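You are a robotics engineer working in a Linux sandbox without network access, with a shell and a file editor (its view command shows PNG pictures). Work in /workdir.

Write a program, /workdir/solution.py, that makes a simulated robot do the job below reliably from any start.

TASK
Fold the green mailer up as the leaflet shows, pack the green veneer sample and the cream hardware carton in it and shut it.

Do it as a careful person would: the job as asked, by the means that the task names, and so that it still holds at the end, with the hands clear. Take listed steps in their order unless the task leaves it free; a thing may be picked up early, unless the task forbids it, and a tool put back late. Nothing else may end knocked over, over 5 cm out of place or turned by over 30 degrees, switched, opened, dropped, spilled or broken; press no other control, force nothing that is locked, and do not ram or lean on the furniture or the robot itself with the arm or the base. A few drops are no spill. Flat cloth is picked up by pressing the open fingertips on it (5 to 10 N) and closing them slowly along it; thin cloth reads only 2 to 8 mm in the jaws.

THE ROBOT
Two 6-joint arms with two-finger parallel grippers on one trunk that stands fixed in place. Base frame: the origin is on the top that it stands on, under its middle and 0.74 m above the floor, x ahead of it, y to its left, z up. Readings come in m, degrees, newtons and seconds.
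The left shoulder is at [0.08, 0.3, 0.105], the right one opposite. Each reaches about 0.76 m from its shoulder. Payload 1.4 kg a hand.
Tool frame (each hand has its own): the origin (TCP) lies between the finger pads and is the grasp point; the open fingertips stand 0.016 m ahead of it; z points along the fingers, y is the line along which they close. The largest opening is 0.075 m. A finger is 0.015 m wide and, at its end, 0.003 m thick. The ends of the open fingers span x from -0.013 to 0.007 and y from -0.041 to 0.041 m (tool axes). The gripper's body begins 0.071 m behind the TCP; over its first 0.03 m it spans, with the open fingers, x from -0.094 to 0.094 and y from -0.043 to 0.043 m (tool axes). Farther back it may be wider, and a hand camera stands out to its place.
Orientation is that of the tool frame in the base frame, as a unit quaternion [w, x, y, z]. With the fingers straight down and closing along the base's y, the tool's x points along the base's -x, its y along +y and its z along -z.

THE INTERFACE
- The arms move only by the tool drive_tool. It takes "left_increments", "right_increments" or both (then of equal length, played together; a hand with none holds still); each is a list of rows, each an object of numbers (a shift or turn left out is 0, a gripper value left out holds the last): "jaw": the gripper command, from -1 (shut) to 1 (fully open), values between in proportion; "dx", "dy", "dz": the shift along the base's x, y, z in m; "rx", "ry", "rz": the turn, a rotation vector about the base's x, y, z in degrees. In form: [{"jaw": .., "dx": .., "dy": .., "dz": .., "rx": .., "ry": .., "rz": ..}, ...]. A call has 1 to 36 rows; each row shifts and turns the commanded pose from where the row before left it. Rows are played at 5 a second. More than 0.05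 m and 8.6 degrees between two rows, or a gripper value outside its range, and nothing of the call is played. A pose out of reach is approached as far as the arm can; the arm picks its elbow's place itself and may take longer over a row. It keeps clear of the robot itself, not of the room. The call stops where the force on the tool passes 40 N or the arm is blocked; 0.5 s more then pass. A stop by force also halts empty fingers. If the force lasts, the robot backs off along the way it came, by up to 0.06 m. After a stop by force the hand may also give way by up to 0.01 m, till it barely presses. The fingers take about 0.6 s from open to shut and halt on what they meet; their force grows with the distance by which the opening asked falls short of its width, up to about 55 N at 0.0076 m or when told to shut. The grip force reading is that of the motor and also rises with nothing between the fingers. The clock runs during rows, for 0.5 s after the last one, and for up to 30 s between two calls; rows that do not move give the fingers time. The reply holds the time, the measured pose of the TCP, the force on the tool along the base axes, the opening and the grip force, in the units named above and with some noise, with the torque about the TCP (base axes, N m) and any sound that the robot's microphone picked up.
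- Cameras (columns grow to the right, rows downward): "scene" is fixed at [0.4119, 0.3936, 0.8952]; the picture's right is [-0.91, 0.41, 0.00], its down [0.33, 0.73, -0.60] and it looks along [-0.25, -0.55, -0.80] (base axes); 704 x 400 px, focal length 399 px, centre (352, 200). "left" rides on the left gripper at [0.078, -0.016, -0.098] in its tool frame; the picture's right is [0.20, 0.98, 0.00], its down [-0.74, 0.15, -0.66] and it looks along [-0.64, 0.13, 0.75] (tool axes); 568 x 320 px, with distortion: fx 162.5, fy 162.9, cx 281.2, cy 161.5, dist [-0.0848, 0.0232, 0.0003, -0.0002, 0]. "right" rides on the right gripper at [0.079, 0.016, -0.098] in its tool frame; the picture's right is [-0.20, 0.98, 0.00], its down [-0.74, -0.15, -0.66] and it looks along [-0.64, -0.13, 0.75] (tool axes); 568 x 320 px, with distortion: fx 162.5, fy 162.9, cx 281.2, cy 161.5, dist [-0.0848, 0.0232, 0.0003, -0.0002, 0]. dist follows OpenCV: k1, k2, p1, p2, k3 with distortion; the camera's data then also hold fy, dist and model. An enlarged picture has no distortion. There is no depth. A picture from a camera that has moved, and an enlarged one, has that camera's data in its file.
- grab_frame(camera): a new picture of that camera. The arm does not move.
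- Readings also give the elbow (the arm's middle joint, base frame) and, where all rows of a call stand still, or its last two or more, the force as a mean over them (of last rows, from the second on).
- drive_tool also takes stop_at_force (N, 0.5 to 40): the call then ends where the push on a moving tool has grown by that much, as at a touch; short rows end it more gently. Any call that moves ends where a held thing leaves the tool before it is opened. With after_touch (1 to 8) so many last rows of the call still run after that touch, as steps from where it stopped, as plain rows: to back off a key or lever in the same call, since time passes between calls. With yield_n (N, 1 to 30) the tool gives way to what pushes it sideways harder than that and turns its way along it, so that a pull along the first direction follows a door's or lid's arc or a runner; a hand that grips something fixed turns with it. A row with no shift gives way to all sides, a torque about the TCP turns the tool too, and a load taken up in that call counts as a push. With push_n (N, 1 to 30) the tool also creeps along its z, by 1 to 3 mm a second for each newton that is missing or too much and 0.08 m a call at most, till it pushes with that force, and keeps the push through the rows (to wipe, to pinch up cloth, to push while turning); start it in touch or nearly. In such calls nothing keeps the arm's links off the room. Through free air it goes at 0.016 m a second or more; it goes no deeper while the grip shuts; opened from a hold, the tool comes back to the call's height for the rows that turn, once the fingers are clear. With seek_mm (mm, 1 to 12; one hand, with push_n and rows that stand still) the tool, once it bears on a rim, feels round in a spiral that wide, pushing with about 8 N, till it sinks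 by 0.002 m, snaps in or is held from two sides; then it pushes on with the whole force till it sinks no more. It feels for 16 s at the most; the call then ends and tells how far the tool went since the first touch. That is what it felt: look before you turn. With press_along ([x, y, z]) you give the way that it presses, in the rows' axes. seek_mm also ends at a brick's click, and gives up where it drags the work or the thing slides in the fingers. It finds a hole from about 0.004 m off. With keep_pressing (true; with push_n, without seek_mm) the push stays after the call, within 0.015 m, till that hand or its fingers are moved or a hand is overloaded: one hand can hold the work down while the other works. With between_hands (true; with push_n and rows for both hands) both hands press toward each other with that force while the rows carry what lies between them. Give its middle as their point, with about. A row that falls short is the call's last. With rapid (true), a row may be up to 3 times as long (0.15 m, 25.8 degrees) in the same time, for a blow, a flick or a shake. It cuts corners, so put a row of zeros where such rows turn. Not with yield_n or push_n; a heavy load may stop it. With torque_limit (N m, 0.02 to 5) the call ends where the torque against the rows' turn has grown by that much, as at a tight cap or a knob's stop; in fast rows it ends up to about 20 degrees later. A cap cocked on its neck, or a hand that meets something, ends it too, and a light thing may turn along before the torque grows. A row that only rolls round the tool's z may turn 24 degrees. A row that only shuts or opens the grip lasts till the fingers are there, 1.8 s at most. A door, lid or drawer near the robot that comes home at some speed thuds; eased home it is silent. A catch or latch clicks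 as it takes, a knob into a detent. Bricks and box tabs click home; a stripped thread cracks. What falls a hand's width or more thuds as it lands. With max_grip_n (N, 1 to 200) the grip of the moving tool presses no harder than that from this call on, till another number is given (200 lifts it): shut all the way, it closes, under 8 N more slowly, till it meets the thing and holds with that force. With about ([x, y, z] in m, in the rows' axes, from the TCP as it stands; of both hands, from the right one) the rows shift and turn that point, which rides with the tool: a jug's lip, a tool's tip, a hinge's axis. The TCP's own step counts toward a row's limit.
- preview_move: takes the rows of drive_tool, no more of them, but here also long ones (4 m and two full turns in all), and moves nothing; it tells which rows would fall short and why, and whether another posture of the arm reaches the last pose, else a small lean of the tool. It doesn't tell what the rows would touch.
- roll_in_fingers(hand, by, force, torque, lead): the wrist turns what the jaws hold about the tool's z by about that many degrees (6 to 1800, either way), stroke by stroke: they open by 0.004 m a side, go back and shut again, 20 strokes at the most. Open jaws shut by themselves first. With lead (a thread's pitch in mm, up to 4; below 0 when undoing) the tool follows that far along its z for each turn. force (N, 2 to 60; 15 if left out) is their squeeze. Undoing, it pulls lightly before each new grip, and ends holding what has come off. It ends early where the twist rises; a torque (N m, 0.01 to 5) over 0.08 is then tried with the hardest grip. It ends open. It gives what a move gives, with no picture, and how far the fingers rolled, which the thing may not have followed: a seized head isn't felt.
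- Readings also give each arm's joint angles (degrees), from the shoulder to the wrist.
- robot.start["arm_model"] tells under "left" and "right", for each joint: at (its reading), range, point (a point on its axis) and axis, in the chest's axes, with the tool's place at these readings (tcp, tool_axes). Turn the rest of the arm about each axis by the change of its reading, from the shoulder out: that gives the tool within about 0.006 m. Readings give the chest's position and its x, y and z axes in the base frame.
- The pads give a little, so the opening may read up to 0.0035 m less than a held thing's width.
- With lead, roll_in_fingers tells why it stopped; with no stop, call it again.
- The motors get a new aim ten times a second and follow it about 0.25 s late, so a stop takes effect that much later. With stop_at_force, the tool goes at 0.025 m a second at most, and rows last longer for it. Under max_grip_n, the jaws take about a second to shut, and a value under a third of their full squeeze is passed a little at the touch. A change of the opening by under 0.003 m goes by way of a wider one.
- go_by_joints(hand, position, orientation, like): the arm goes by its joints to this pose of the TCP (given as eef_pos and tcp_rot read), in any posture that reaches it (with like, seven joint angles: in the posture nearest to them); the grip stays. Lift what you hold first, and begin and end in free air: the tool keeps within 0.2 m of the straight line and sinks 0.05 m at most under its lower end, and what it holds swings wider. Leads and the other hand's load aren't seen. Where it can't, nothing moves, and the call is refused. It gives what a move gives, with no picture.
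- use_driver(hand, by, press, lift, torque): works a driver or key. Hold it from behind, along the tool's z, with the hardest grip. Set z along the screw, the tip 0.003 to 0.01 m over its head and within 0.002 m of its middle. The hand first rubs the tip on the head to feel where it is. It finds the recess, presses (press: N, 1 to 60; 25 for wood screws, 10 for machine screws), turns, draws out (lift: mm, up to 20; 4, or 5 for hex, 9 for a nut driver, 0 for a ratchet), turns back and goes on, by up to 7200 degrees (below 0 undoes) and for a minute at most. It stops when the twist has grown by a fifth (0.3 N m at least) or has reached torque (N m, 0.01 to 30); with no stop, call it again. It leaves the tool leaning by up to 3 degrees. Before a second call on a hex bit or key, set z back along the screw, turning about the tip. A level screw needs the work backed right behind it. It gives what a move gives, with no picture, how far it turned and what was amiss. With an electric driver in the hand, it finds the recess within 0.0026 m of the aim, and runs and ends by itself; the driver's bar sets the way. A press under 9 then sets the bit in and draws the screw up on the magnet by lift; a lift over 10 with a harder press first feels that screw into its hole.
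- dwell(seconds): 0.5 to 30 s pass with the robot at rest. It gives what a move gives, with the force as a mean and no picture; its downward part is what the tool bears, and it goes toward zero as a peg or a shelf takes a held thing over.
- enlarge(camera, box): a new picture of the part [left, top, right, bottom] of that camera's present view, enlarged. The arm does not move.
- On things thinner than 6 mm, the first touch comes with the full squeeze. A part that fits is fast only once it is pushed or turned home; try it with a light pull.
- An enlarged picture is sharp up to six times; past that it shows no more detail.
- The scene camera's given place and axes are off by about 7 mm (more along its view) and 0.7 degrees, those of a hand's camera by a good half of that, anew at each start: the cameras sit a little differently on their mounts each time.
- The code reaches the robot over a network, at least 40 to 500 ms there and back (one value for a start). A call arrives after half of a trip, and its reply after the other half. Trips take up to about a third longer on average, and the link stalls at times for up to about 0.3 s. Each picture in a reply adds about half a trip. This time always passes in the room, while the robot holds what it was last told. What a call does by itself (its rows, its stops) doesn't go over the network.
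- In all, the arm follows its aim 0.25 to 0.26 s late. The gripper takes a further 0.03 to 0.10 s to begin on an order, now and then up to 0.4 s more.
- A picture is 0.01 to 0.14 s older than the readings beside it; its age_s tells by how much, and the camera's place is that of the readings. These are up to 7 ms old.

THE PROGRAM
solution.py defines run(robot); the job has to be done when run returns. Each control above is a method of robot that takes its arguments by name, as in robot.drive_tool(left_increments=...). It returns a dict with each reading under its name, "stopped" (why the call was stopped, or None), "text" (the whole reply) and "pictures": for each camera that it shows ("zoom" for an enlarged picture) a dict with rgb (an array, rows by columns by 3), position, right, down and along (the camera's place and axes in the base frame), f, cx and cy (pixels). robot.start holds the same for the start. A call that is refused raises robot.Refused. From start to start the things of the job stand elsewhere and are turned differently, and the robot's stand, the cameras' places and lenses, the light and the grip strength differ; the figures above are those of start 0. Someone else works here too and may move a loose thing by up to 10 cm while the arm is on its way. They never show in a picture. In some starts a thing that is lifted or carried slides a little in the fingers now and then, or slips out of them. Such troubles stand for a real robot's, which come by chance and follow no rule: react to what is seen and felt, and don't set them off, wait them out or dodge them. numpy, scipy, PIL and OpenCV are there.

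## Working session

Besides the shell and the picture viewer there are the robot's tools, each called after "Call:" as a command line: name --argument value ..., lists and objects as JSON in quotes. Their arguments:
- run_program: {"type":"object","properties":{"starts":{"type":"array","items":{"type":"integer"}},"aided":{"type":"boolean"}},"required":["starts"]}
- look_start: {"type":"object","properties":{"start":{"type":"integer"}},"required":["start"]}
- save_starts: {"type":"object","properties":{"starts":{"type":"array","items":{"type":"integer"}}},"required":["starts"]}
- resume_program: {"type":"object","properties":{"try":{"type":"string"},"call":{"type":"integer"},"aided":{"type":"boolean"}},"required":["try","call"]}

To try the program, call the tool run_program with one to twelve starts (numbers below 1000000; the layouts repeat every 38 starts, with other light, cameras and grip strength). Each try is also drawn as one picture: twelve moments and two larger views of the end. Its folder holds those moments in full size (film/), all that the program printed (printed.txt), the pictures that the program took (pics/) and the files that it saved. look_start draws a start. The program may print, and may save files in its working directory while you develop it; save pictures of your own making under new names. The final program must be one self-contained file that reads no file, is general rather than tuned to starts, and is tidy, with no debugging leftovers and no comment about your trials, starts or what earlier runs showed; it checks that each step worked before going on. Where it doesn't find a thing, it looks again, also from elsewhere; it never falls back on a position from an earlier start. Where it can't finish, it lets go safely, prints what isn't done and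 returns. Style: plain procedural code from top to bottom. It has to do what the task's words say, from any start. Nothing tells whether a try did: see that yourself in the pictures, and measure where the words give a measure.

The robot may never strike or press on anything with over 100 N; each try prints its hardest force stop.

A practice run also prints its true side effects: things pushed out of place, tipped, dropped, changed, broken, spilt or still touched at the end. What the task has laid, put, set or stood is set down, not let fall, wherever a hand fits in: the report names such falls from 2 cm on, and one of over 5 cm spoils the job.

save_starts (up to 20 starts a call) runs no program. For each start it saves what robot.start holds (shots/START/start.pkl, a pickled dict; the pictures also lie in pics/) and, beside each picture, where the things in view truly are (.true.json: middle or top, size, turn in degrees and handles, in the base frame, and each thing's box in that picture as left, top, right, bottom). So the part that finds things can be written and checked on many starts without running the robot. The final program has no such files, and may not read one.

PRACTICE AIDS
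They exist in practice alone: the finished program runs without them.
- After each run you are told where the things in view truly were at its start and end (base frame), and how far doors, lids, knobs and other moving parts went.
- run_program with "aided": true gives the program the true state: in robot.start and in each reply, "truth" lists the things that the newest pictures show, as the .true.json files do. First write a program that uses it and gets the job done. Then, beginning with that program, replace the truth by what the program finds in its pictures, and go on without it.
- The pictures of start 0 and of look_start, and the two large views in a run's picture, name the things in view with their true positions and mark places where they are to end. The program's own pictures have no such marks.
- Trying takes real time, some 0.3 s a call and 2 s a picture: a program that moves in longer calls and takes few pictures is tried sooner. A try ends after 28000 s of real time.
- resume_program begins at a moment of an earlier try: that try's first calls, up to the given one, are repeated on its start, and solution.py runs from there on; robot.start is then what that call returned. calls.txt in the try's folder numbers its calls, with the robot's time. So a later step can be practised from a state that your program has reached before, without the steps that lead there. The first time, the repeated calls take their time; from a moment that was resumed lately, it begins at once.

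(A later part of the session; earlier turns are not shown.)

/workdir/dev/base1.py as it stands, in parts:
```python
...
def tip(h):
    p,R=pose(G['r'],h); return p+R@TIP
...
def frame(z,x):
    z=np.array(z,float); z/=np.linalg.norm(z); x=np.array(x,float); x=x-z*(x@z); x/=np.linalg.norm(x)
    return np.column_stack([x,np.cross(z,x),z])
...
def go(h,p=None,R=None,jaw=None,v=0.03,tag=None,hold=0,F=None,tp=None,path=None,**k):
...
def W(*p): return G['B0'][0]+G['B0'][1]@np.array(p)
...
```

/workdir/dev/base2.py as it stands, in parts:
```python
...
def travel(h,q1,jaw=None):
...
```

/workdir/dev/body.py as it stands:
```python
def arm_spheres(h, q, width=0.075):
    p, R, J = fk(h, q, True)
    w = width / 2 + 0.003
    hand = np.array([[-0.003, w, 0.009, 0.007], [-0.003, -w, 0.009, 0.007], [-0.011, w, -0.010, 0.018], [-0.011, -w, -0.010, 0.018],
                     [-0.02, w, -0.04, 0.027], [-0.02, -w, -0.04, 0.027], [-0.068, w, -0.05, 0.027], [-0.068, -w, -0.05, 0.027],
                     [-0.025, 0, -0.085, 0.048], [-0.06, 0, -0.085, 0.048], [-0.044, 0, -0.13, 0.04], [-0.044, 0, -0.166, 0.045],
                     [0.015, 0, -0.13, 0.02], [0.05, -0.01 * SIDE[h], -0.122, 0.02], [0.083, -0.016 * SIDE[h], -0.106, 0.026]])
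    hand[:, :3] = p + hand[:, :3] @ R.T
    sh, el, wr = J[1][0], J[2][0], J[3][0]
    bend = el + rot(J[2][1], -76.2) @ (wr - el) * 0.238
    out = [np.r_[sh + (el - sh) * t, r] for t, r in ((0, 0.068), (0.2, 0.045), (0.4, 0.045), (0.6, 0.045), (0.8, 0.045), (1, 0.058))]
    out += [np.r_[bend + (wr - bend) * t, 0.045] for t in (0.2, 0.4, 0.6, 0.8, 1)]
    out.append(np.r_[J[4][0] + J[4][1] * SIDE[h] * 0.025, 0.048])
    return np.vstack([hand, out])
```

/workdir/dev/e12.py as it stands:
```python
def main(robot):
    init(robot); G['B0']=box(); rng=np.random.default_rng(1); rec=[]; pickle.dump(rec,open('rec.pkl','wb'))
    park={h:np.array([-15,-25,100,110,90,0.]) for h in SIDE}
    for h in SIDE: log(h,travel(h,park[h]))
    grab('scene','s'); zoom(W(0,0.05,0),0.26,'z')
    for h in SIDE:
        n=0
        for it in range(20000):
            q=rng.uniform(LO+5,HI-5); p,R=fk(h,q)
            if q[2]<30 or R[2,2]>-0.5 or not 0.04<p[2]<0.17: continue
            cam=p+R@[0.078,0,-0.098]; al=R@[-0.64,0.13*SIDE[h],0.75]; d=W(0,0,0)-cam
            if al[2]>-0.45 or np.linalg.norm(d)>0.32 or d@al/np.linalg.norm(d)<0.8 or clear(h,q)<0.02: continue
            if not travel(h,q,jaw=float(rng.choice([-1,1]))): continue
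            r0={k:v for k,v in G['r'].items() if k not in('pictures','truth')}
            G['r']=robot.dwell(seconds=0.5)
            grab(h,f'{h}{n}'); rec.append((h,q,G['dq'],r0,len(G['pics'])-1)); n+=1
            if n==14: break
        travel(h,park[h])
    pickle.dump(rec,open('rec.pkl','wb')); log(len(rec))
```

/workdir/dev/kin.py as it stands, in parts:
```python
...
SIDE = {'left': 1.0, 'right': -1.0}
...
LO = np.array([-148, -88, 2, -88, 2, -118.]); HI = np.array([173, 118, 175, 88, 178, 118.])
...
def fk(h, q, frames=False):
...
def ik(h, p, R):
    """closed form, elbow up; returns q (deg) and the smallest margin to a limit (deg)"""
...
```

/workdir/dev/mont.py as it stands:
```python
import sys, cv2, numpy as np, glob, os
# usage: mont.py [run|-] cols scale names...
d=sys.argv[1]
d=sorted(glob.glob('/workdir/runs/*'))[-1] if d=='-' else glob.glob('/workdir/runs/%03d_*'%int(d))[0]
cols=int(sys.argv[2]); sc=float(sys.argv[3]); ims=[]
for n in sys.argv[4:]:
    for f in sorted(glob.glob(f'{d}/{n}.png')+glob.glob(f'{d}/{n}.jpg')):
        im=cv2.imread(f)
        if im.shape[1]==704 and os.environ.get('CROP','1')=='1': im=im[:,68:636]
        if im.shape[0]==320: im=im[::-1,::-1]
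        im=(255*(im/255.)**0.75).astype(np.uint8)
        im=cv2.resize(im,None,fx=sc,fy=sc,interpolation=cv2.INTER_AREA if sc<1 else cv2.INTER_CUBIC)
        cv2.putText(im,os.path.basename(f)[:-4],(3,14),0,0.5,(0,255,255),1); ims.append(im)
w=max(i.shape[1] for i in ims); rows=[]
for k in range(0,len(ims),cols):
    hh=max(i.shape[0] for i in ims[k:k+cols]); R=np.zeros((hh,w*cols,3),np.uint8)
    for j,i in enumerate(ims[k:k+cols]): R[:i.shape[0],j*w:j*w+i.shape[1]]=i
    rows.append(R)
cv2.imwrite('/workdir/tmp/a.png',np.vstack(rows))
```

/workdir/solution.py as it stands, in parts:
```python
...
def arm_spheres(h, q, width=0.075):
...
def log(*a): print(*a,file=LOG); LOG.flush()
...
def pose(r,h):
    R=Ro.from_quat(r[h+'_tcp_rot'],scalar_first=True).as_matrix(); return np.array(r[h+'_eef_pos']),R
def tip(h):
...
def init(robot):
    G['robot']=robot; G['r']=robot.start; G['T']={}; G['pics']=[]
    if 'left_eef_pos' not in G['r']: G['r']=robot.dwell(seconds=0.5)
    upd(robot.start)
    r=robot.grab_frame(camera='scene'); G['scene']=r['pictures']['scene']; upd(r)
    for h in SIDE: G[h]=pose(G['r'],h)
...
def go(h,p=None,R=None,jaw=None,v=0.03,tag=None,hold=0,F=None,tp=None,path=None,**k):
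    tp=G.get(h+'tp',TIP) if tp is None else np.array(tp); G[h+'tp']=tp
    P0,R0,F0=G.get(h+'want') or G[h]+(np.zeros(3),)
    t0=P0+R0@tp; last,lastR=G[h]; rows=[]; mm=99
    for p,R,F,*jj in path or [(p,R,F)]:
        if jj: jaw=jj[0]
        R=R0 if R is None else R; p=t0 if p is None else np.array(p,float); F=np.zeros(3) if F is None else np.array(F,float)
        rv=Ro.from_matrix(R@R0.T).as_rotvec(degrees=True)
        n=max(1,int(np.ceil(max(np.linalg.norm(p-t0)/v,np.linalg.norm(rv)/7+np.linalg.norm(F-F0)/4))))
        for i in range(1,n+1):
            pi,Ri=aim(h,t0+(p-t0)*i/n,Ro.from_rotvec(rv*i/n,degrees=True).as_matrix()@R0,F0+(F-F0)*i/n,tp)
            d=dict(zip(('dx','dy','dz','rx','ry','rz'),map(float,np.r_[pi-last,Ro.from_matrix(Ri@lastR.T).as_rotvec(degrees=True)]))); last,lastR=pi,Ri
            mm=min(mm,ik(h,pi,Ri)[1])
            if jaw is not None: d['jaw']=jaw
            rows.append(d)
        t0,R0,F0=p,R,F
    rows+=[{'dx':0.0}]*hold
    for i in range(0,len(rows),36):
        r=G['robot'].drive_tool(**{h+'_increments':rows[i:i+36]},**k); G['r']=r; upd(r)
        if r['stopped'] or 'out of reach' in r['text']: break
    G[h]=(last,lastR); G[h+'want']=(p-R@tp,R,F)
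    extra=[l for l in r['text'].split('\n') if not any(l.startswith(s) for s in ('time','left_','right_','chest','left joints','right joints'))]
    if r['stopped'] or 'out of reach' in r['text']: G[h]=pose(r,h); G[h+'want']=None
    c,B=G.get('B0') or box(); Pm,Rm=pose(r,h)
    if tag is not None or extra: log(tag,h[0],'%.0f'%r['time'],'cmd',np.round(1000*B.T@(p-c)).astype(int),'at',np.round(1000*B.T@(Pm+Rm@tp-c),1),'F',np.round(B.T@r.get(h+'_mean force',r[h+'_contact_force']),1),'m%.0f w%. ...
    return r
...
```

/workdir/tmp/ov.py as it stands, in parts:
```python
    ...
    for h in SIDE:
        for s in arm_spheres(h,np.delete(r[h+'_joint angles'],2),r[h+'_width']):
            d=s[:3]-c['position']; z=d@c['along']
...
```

View /workdir/tmp/a.png

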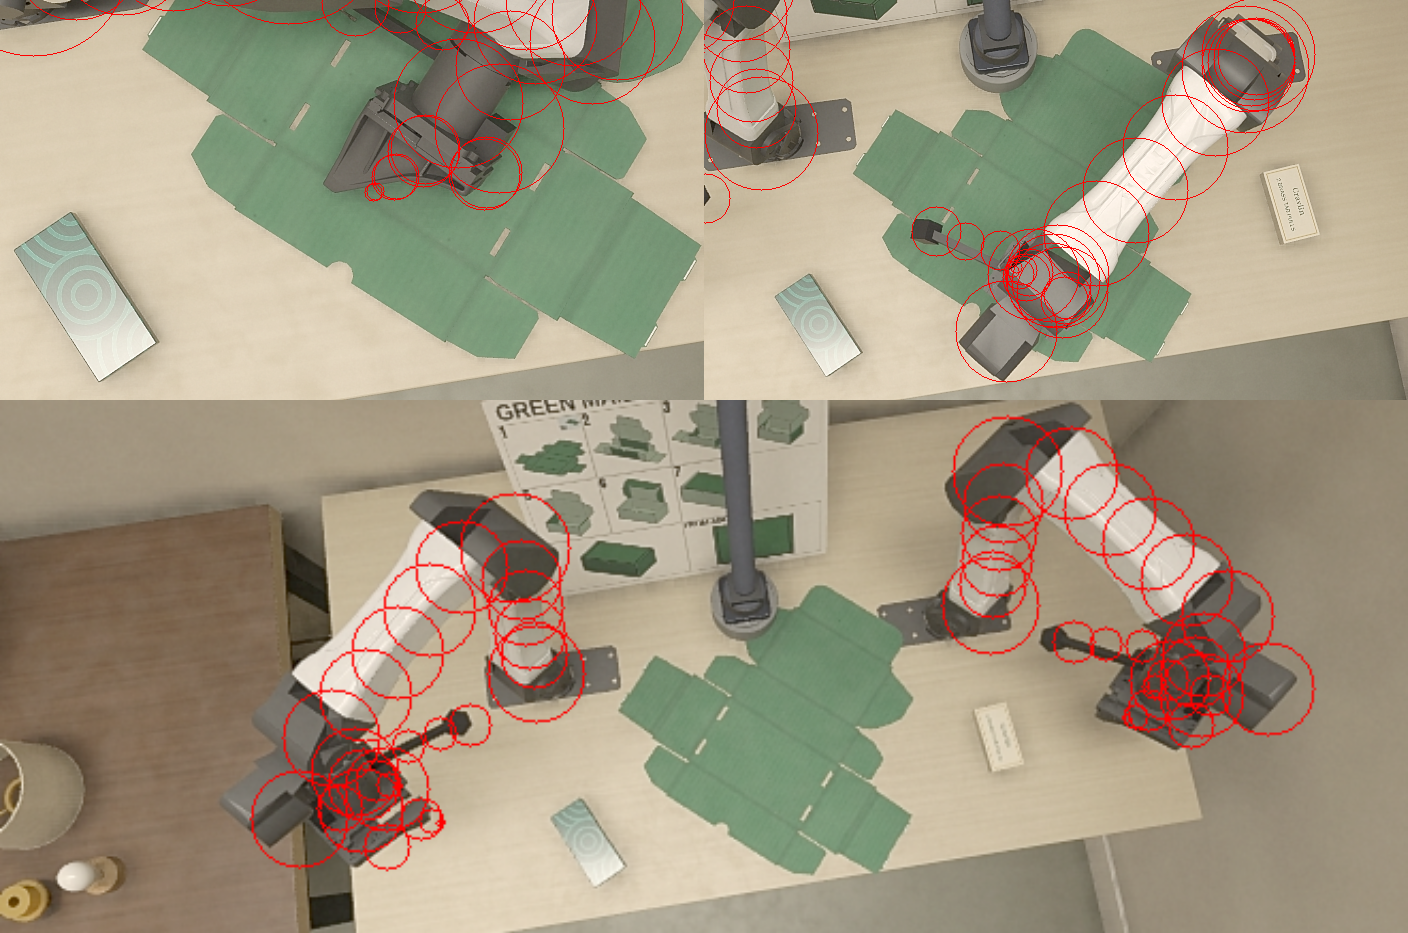

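```bash
cd /workdir; cat runs/018_start26/log.txt; cat > lg <<'E'
#!/bin/bash
if [ -z "$1" ] || [ "$1" = "-" ]; then n=$(ls /workdir/runs | tail -1 | cut -c1-3); else n=$(printf %03d $1); fi
for d in /workdir/runs/${n}_*$2; do echo "== $(basename $d)"; sed 's/  */ /g; s/\[ /[/g; s/ \]/]/g; s/stops so far: [0-9]*, the hardest at [0-9]* N//' $d/log.txt; done
E
sed -i "s#^d=sorted.*#import os; os.path.exists('/workdir/tmp/a.png') and os.remove('/workdir/tmp/a.png')\nd=sorted(glob.glob('/workdir/runs/*'))[-1] if d=='-' else glob.glob('/workdir/runs/%03d_*%s'%(int(d.split(':')[0]),(d.split(':')+[''])[1]))[0]#" dev/mont.py
cat > dev/mock.py <<'E'
"""kinematic stand-in: python3 dev/mock.py START [file]"""
import sys,os,pickle,json,numpy as np,time
from scipy.spatial.transform import Rotation as Ro
K={}; exec(open('/workdir/dev/kin.py').read(),K)
class Mock:
    class Refused(Exception): pass
    def __init__(s,n):
        s.start=pickle.load(open(f'/workdir/shots/{n}/start.pkl','rb')); s.start['truth']=json.load(open(f'/workdir/shots/{n}/pics/000_scene.true.json'))['things']
        s.P={h:(np.array(s.start[h+'_eef_pos']),Ro.from_quat(s.start[h+'_tcp_rot'],scalar_first=True).as_matrix()) for h in('left','right')}; s.w={'left':.075,'right':.075}; s.t=0; s.calls=0
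    def rep(s,text=''):
        s.calls+=1; r=dict(time=s.t,stopped=None,text=text,truth=s.start['truth'],pictures={})
        for h,(p,R) in s.P.items():
            r.update({h+'_eef_pos':list(p),h+'_tcp_rot':list(Ro.from_matrix(R).as_quat(scalar_first=True)),h+'_contact_force':[0,0,0],h+'_mean force':[0,0,0],h+'_moment':[0,0,0],h+'_width':s.w[h],h+'_grip_force':0,h+'_joint angles':list(np.insert(K['ik'](h,p,R)[0],2,0))})
        return r
    def dwell(s,seconds): s.t+=seconds; return s.rep()
    def drive_tool(s,**k):
        text=''
        for h in s.P:
            rows=k.get(h+'_increments')
            if rows is None: continue
            assert 1<=len(rows)<=36
            for i,d in enumerate(rows):
                t=np.array([d.get(a,0) for a in('dx','dy','dz')]); w=np.array([d.get(a,0) for a in('rx','ry','rz')])
                if np.linalg.norm(t)>0.05 or np.linalg.norm(w)>8.6: raise s.Refused(f'row too long {t} {w}')
                p,R=s.P[h]; p=p+t; R=Ro.from_rotvec(w,degrees=True).as_matrix()@R; q,m=K['ik'](h,p,R)
                if m<-1: text=f'{h} hand out of reach {np.round(q)}'; break
                s.P[h]=(p,R)
                if 'jaw' in d: s.w[h]=(d['jaw']+1)*.0375
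            s.t+=len(rows)*.2+.5
        return s.rep(text)
    def grab_frame(s,camera): return dict(pictures={camera:s.start['pictures'][camera]},truth=s.start['truth'])
    def enlarge(s,camera,box): return dict(pictures={'zoom':s.start['pictures'][camera]},truth=s.start['truth'])
if __name__=='__main__':
    os.makedirs('/workdir/tmp/mock',exist_ok=True); src=open(sys.argv[2] if len(sys.argv)>2 else '/workdir/solution.py').read(); os.chdir('/workdir/tmp/mock')
    g={}; exec(compile(src,'/workdir/solution.py','exec'),g); m=Mock(int(sys.argv[1])); t=time.time(); g['run'](m); print('mock: sim %.0f s, %d calls, cpu %.1f s'%(m.t,m.calls,time.time()-t))
E
python3 - <<'E'
for f in('kin','body'): exec(open(f'/workdir/dev/{f}.py').read())
np.set_printoptions(precision=3,suppress=True)
for q in ([-15,-25,100,80,90,0.],[0,-30,125,75,90,0.],[0,26,74,80,90,0.]):
    s=arm_spheres('left',q); print(fk('left',q)[0],fk('left',q)[1][:,2]); c,r=s[:,:3],s[:,3]; print((np.linalg.norm(c[:15,None]-c[None,15:20],axis=2)-r[:15,None]-r[None,15:20]).min())
print(ik('left',*fk('left',q)))
E
```

```text
travel ht_width: 0.075
right_grip_force: 0.2
right_joint angles: [0.5, 26.5, 0.0, 73.7, 81.9, 89.9, -0.1]
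right_elbow: [0.1981, -0.2989, 0.3408]
left joints allow a turn about the tool's z of: [120.0, -120.0]
chest position: [-0.0, 0.0, 0.105]
chest axes: [[1.0, 0.0, 0.0], [0.0, 1.0, 0.0], [0.0, 0.0, 1.0]]
ABORT
[0.245 0.349 0.229] [ 0.408  0.109 -0.906]
0.05530535112797984
[0.196 0.3   0.128] [ 0.174  0.    -0.985]
0.002351040276192165
[0.403 0.3   0.119] [-0.  0. -1.]
0.0934853816173208
(array([-0., 26., 74., 80., 90.,  0.]), np.float64(7.999999999999986))
```

```bash
cd /workdir; sed -i 's/\[-15,-25,100,110,90,0.\]/[-15,-25,105,70,90,0.]/' dev/e12.py; cat dev/kin.py dev/body.py dev/base1.py dev/base2.py dev/e12.py > solution.py; for s in 26 5 35; do python3 dev/mock.py $s; cat tmp/mock/log.txt; done
```

```text
mock: sim 121 s, 47 calls, cpu 7.4 s
left True
right True
20
mock: sim 44 s, 18 calls, cpu 7.1 s
left True
right False
8
mock: sim 100 s, 39 calls, cpu 6.8 s
left True
right True
17
```

```bash
cd /workdir; python3 - <<'E'
s=open('dev/e12.py').read()
s=s.replace("q=rng.uniform(LO+5,HI-5); p,R=fk(h,q)\n            if q[2]<30 or","p=W(*rng.uniform([-.22,-.15,.04],[.22,.2,.17])); R=frame(np.r_[rng.normal(size=2)*0.6,-1],np.r_[rng.normal(size=2),0]); q,m=ik(h,p,R)\n            if m<5 or")
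s=s.replace("for h in SIDE: log(h,travel(h,park[h]))","for h in SIDE: go(h,tip(h)+0.03*Z-[0.03,0,0]); log(h,travel(h,park[h]))")
open('dev/e12.py','w').write(s)
E
cat dev/kin.py dev/body.py dev/base1.py dev/base2.py dev/e12.py > solution.py; for s in 26 1 35; do python3 dev/mock.py $s; cat tmp/mock/log.txt; done
python3 - <<'E'
import pickle
for n in range(38):
    s=pickle.load(open(f'/workdir/shots/{n}/start.pkl','rb'))
    a=[round(x) for x in s['left_joint angles']+s['right_joint angles']]
    if abs(a[0])>3 or abs(a[7])>3 or abs(a[1]-26)>3 or abs(a[8]-26)>3: print(n,a,s['left_eef_pos'],s['right_eef_pos'])
E
```

```text
mock: sim 160 s, 63 calls, cpu 3.6 s
None l 1 cmd [319 113 124] at [319.2 112.7 123.8] F [0. 0. 0.] m5 w75.0 g0 M246,-18,2 49 t0  
left True
None r 4 cmd [-130 -276  132] at [-129.6 -276.4  132.2] F [0. 0. 0.] m2 w75.0 g0 M246,-18,2 49 t0  
right True
28
mock: sim 136 s, 62 calls, cpu 3.5 s
None l 1 cmd [ 414 -126  127] at [ 413.8 -126.4  127. ] F [0. 0. 0.] m4 w75.0 g0 M195,-99,2 83 t0  
left True
None r 5 cmd [-175 -199  140] at [-174.8 -199.   139.9] F [0. 0. 0.] m1 w75.0 g0 M195,-99,2 83 t0  
right True
28
mock: sim 132 s, 64 calls, cpu 3.5 s
None l 1 cmd [ 137 -190  123] at [ 136.7 -190.5  123.4] F [0. 0. 0.] m5 w75.0 g0 M209,126,2 101 t0  
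left True
None r 5 cmd [-446  -78  131] at [-445.8  -77.7  131.2] F [0. 0. 0.] m2 w75.0 g0 M209,126,2 101 t0  
right True
28
3 [11, 5, 0, 95, 82, 90, 11, -62, 21, 0, 81, 77, 91, -62] [0.2967, 0.2439, 0.1449] [0.1874, -0.629, 0.1176]
5 [0, 26, 0, 77, 79, 90, 0, -62, 21, 0, 81, 77, 90, -62] [0.3979, 0.2966, 0.11] [0.1885, -0.6291, 0.1169]
6 [11, 5, 0, 97, 80, 90, 11, -62, 21, 0, 81, 77, 91, -62] [0.2977, 0.2429, 0.1387] [0.1878, -0.6291, 0.1177]
7 [11, 4, 0, 101, 76, 90, 11, 0, 27, 0, 74, 81, 90, 0] [0.2988, 0.243, 0.1214] [0.3988, -0.2963, 0.1165]
11 [11, 5, 0, 97, 79, 90, 11, -62, 21, 0, 81, 77, 90, -62] [0.2985, 0.2442, 0.1368] [0.1896, -0.6278, 0.117]
12 [11, 4, 0, 100, 76, 90, 11, -62, 21, 0, 81, 77, 90, -62] [0.2992, 0.2432, 0.1261] [0.1875, -0.6281, 0.1174]
14 [-49, 6, 0, 102, 72, 90, -48, 0, 26, 0, 74, 82, 90, 0] [0.2121, 0.5253, 0.1084] [0.3973, -0.2967, 0.1195]
15 [11, 4, 0, 98, 78, 90, 11, 0, 26, 0, 73, 82, 90, 0] [0.2983, 0.2431, 0.1332] [0.398, -0.2968, 0.1191]
20 [0, 26, 0, 76, 79, 90, 0, -62, 21, 0, 81, 77, 91, -62] [0.3973, 0.2968, 0.1103] [0.1869, -0.6293, 0.117]
25 [-62, 21, 0, 84, 74, 90, -62, 10, -21, 0, 111, 61, 88, 10] [0.1886, 0.6285, 0.1046] [0.3016, -0.2425, 0.1798]
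27 [11, 4, 0, 100, 77, 90, 11, -62, 21, 0, 81, 77, 91, -62] [0.2986, 0.2429, 0.1267] [0.1872, -0.6281, 0.1181]
37 [11, 5, 0, 97, 80, 90, 11, -62, 21, 0, 81, 77, 91, -62] [0.2974, 0.2434, 0.139] [0.1867, -0.6295, 0.1179]
```

Call:
run_program --starts '[26,35,1]' --aided true

```text
start 26: the program ran to its end; ended at 196 s after 94 calls; force stops 0; side effects: none; picture: runs/019_start26/film.png
truly, at the start (base frame, m): green mailer middle [0.246, -0.018, 0.002], turned 49.0 degrees; green veneer sample middle [0.312, -0.277, 0.008], turned -155.0 degrees; green mailer inside top [0.243, -0.016, 0.003], turned 49.0 degrees; cream hardware carton middle [0.254, 0.339, 0.009], turned 5.0 degrees; green mailer right inner wall middle [0.373, 0.131, 0.002], turned to 0.0 degrees (shut 90.0, open 0.0); green mailer right wall top middle [0.352, 0.105, 0.002], turned to 0.0 degrees (shut 90.0, open 0.0); green mailer left front ear middle [0.233, -0.165, 0.002], turned to -0.0 degrees (shut 90.0, open 0.0); green mailer right back ear middle [0.259, 0.128, 0.002], turned to 0.0 degrees (shut 90.0, open 0.0); green mailer right outer wall middle [0.33, 0.08, 0.002], turned to -0.0 degrees (shut 90.0, open 0.0); green mailer front wall middle [0.312, -0.075, 0.002], turned to 0.0 degrees (shut 90.0, open 0.0); green mailer right lid wing middle [0.186, 0.177, 0.002], turned to 0.0 degrees (shut 90.0, open 0.0); green mailer right front ear middle [0.389, 0.017, 0.002], turned to -0.0 degrees (shut 90.0, open 0.0); green mailer left outer wall middle [0.162, -0.116, 0.002], turned to -0.0 degrees (shut 90.0, open 0.0); green mailer left wall top middle [0.14, -0.142, 0.002], turned to 0.0 degrees (shut 90.0, open 0.0); green mailer left inner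 wall middle [0.118, -0.167, 0.002], turned to 0.0 degrees (shut 90.0, open 0.0); green mailer back wall middle [0.18, 0.038, 0.002], turned to -0.0 degrees (shut 90.0, open 0.0)
truly, at the end (base frame, m): green mailer middle [0.246, -0.018, 0.002], turned 49.0 degrees; green veneer sample middle [0.312, -0.277, 0.008], turned -155.0 degrees; green mailer inside top [0.243, -0.016, 0.003], turned 49.0 degrees; cream hardware carton middle [0.254, 0.339, 0.009], turned 5.0 degrees; green mailer right lid wing middle [0.186, 0.177, 0.002], turned to 0.0 degrees (shut 90.0, open 0.0); green mailer left front ear middle [0.233, -0.165, 0.002], turned to -0.0 degrees (shut 90.0, open 0.0); green mailer right back ear middle [0.259, 0.128, 0.002], turned to 0.0 degrees (shut 90.0, open 0.0); green mailer right inner wall middle [0.373, 0.131, 0.002], turned to 0.0 degrees (shut 90.0, open 0.0); green mailer left inner wall middle [0.118, -0.167, 0.002], turned to 0.0 degrees (shut 90.0, open 0.0); green mailer left wall top middle [0.14, -0.142, 0.002], turned to 0.0 degrees (shut 90.0, open 0.0); green mailer right wall top middle [0.352, 0.105, 0.002], turned to 0.0 degrees (shut 90.0, open 0.0); green mailer left outer wall middle [0.162, -0.116, 0.002], turned to -0.0 degrees (shut 90.0, open 0.0); green mailer right outer wall middle [0.33, 0.08, 0.002], turned to -0.0 degrees (shut 90.0, open 0.0); green mailer front wall middle [0.312, -0.075, 0.002], turned to 0.0 degrees (shut 90.0, open 0.0); green mailer tuck flap middle [0.053, 0.147, 0.002], turned to -0.0 degrees (shut 90.0, open 0.0); green mailer lid middle [0.115, 0.094, 0.002], turned to -0.0 degrees (shut 90.0, open 0.0)
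truly, parts that move: green mailer right inner wall turns from 90 (shut) to 0 (open) degrees: 0 at the start, 0 to 0 on the way, 0 at the end; green mailer right wall top turns from 90 (shut) to 0 (open) degrees: 0 at the start, 0 to 0 on the way, 0 at the end; green mailer left front ear turns from 90 (shut) to 0 (open) degrees: -0 at the start, -0 to -0 on the way, -0 at the end; green mailer right back ear turns from 90 (shut) to 0 (open) degrees: 0 at the start, 0 to 0 on the way, 0 at the end; green mailer right outer wall turns from 90 (shut) to 0 (open) degrees: -0 at the start, -0 to -0 on the way, -0 at the end; green mailer front wall turns from 90 (shut) to 0 (open) degrees: 0 at the start, 0 to 0 on the way, 0 at the end; green mailer right lid wing turns from 90 (shut) to 0 (open) degrees: 0 at the start, 0 to 0 on the way, 0 at the end; green mailer right front ear turns from 90 (shut) to 0 (open) degrees: -0 at the start, -0 to -0 on the way, -0 at the end

start 35: the program ran to its end; ended at 157 s after 95 calls; force stops 0; side effects: none; picture: runs/019_start35/film.png
truly, at the start (base frame, m): green mailer middle [0.209, 0.126, 0.002], turned 101.0 degrees; green veneer sample middle [0.189, -0.174, 0.008], turned -122.0 degrees; green mailer inside top [0.205, 0.125, 0.003], turned 101.0 degrees; cream hardware carton middle [0.09, 0.465, 0.009], turned -30.0 degrees; green mailer right front ear middle [0.269, 0.261, 0.002], turned to -0.0 degrees (shut 90.0, open 0.0); green mailer front wall middle [0.294, 0.143, 0.002], turned to 0.0 degrees (shut 90.0, open 0.0); green mailer right outer wall middle [0.184, 0.253, 0.002], turned to -0.0 degrees (shut 90.0, open 0.0); green mailer right wall top middle [0.177, 0.286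, 0.002], turned to 0.0 degrees (shut 90.0, open 0.0); green mailer right inner wall middle [0.17, 0.319, 0.002], turned to 0.0 degrees (shut 90.0, open 0.0); green mailer left inner wall middle [0.248, -0.066, 0.002], turned to 0.0 degrees (shut 90.0, open 0.0); green mailer left front ear middle [0.317, 0.025, 0.002], turned to -0.0 degrees (shut 90.0, open 0.0); green mailer right back ear middle [0.101, 0.227, 0.002], turned to 0.0 degrees (shut 90.0, open 0.0); green mailer left wall top middle [0.241, -0.033, 0.002], turned to 0.0 degrees (shut 90.0, open 0.0); green mailer back wall middle [0.124, 0.109, 0.002], turned to -0.0 degrees (shut 90.0, open 0.0); green mailer left outer wall middle [0.234, 0.0, 0.002], turned to -0.0 degrees (shut 90.0, open 0.0); green mailer left back ear middle [0.149, -0.008, 0.002], turned to 0.0 degrees (shut 90.0, open 0.0)
truly, at the end (base frame, m): green mailer middle [0.209, 0.126, 0.002], turned 101.0 degrees; green veneer sample middle [0.189, -0.174, 0.008], turned -122.0 degrees; green mailer inside top [0.205, 0.125, 0.003], turned 101.0 degrees; cream hardware carton middle [0.09, 0.465, 0.009], turned -30.0 degrees; green mailer right front ear middle [0.269, 0.261, 0.002], turned to -0.0 degrees (shut 90.0, open 0.0); green mailer right inner wall middle [0.17, 0.319, 0.002], turned to 0.0 degrees (shut 90.0, open 0.0); green mailer right wall top middle [0.177, 0.286, 0.002], turned to 0.0 degrees (shut 90.0, open 0.0); green mailer right outer wall middle [0.184, 0.253, 0.002], turned to -0.0 degrees (shut 90.0, open 0.0); green mailer right back ear middle [0.101, 0.227, 0.002], turned to 0.0 degrees (shut 90.0, open 0.0); green mailer front wall middle [0.294, 0.143, 0.002], turned to 0.0 degrees (shut 90.0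, open 0.0); green mailer left inner wall middle [0.248, -0.066, 0.002], turned to 0.0 degrees (shut 90.0, open 0.0); green mailer back wall middle [0.124, 0.109, 0.002], turned to -0.0 degrees (shut 90.0, open 0.0); green mailer right lid wing middle [0.018, 0.2, 0.002], turned to 0.0 degrees (shut 90.0, open 0.0); green mailer left wall top middle [0.241, -0.033, 0.002], turned to 0.0 degrees (shut 90.0, open 0.0); green mailer left front ear middle [0.317, 0.025, 0.002], turned to -0.0 degrees (shut 90.0, open 0.0); green mailer lid middle [0.04, 0.092, 0.002], turned to -0.0 degrees (shut 90.0, open 0.0)
truly, parts that move: green mailer right front ear turns from 90 (shut) to 0 (open) degrees: -0 at the start, -0 to -0 on the way, -0 at the end; green mailer front wall turns from 90 (shut) to 0 (open) degrees: 0 at the start, 0 to 0 on the way, 0 at the end; green mailer right outer wall turns from 90 (shut) to 0 (open) degrees: -0 at the start, -0 to -0 on the way, -0 at the end; green mailer right wall top turns from 90 (shut) to 0 (open) degrees: 0 at the start, 0 to 0 on the way, 0 at the end; green mailer right inner wall turns from 90 (shut) to 0 (open) degrees: 0 at the start, 0 to 0 on the way, 0 at the end; green mailer left inner wall turns from 90 (shut) to 0 (open) degrees: 0 at the start, 0 to 0 on the way, 0 at the end; green mailer left front ear turns from 90 (shut) to 0 (open) degrees: -0 at the start, -0 to -0 on the way, -0 at the end; green mailer right back ear turns from 90 (shut) to 0 (open) degrees: 0 at the start, 0 to 0 on the way, 0 at the end

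start 1: the program ran to its end; ended at 161 s after 93 calls; force stops 0; side effects: none; picture: runs/019_start1/film.png
truly, at the start (base frame, m): green mailer middle [0.195, -0.099, 0.002], turned 83.0 degrees; green veneer sample middle [0.081, -0.494, 0.008], turned 94.0 degrees; green mailer inside top [0.191, -0.098, 0.003], turned 83.0 degrees; cream hardware carton middle [0.093, 0.128, 0.009], turned 59.0 degrees; green mailer left front ear middle [0.265, -0.229, 0.002], turned to -0.0 degrees (shut 90.0, open 0.0); green mailer front wall middle [0.281, -0.11, 0.002], turned to 0.0 degrees (shut 90.0, open 0.0); green mailer left wall top middle [0.175, -0.26, 0.002], turned to 0.0 degrees (shut 90.0, open 0.0); green mailer left inner wall middle [0.17, -0.293, 0.002], turned to 0.0 degrees (shut 90.0, open 0.0); green mailer left outer wall middle [0.179, -0.227, 0.002], turned to -0.0 degrees (shut 90.0, open 0.0); green mailer right inner wall middle [0.22, 0.096, 0.002], turned to 0.0 degrees (shut 90.0, open 0.0); green mailer right wall top middle [0.216, 0.063, 0.002], turned to 0.0 degrees (shut 90.0, open 0.0); green mailer right front ear middle [0.295, 0.009, 0.002], turned to -0.0 degrees (shut 90.0, open 0.0); green mailer left back ear middle [0.095, -0.207, 0.002], turned to 0.0 degrees (shut 90.0, open 0.0); green mailer right outer wall middle [0.212, 0.029, 0.002], turned to -0.0 degrees (shut 90.0, open 0.0); green mailer back wall middle [0.109, -0.088, 0.002], turned to -0.0 degrees (shut 90.0, open 0.0); green mailer right back ear middle [0.125, 0.031, 0.002], turned to 0.0 degrees (shut 90.0, open 0.0)
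truly, at the end (base frame, m): green mailer middle [0.195, -0.099, 0.002], turned 83.0 degrees; green veneer sample middle [0.081, -0.494, 0.008], turned 94.0 degrees; green mailer inside top [0.191, -0.098, 0.003], turned 83.0 degrees; cream hardware carton middle [0.093, 0.128, 0.009], turned 59.0 degrees; green mailer left inner wall middle [0.17, -0.293, 0.002], turned to 0.0 degrees (shut 90.0, open 0.0); green mailer left front ear middle [0.265, -0.229, 0.002], turned to -0.0 degrees (shut 90.0, open 0.0); green mailer left wall top middle [0.175, -0.26, 0.002], turned to 0.0 degrees (shut 90.0, open 0.0); green mailer left outer wall middle [0.179, -0.227, 0.002], turned to -0.0 degrees (shut 90.0, open 0.0); green mailer left back ear middle [0.095, -0.207, 0.002], turned to 0.0 degrees (shut 90.0, open 0.0); green mailer front wall middle [0.281, -0.11, 0.002], turned to 0.0 degrees (shut 90.0, open 0.0); green mailer right inner wall middle [0.22, 0.096, 0.002], turned to 0.0 degrees (shut 90.0, open 0.0); green mailer right wall top middle [0.216, 0.063, 0.002], turned to 0.0 degrees (shut 90.0, open 0.0); green mailer left lid wing middle [0.01, -0.186, 0.002], turned to 0.0 degrees (shut 90.0, open 0.0); green mailer back wall middle [0.109, -0.088, 0.002], turned to -0.0 degrees (shut 90.0, open 0.0); green mailer right outer wall middle [0.212, 0.029, 0.002], turned to -0.0 degrees (shut 90.0, open 0.0); green mailer right front ear middle [0.295, 0.009, 0.002], turned to -0.0 degrees (shut 90.0, open 0.0)
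truly, parts that move: green mailer left front ear turns from 90 (shut) to 0 (open) degrees: -0 at the start, -0 to -0 on the way, -0 at the end; green mailer front wall turns from 90 (shut) to 0 (open) degrees: 0 at the start, 0 to 0 on the way, 0 at the end; green mailer left wall top turns from 90 (shut) to 0 (open) degrees: 0 at the start, 0 to 0 on the way, 0 at the end; green mailer left inner wall turns from 90 (shut) to 0 (open) degrees: 0 at the start, 0 to 0 on the way, 0 at the end; green mailer left outer wall turns from 90 (shut) to 0 (open) degrees: -0 at the start, -0 to -0 on the way, -0 at the end; green mailer right inner wall turns from 90 (shut) to 0 (open) degrees: 0 at the start, 0 to 0 on the way, 0 at the end; green mailer right wall top turns from 90 (shut) to 0 (open) degrees: 0 at the start, 0 to 0 on the way, 0 at the end; green mailer right front ear turns from 90 (shut) to 0 (open) degrees: -0 at the start, -0 to -0 on the way, -0 at the end
```

```bash
cd /workdir; ./lg | cut -c1-100; python3 dev/mont.py - 4 0.5 'left[0-7]' 'right[0-3]'
```

```text
== 019_start1
left True
right True
28
== 019_start26
left True
right True
28
== 019_start35
left True
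right True
28
```

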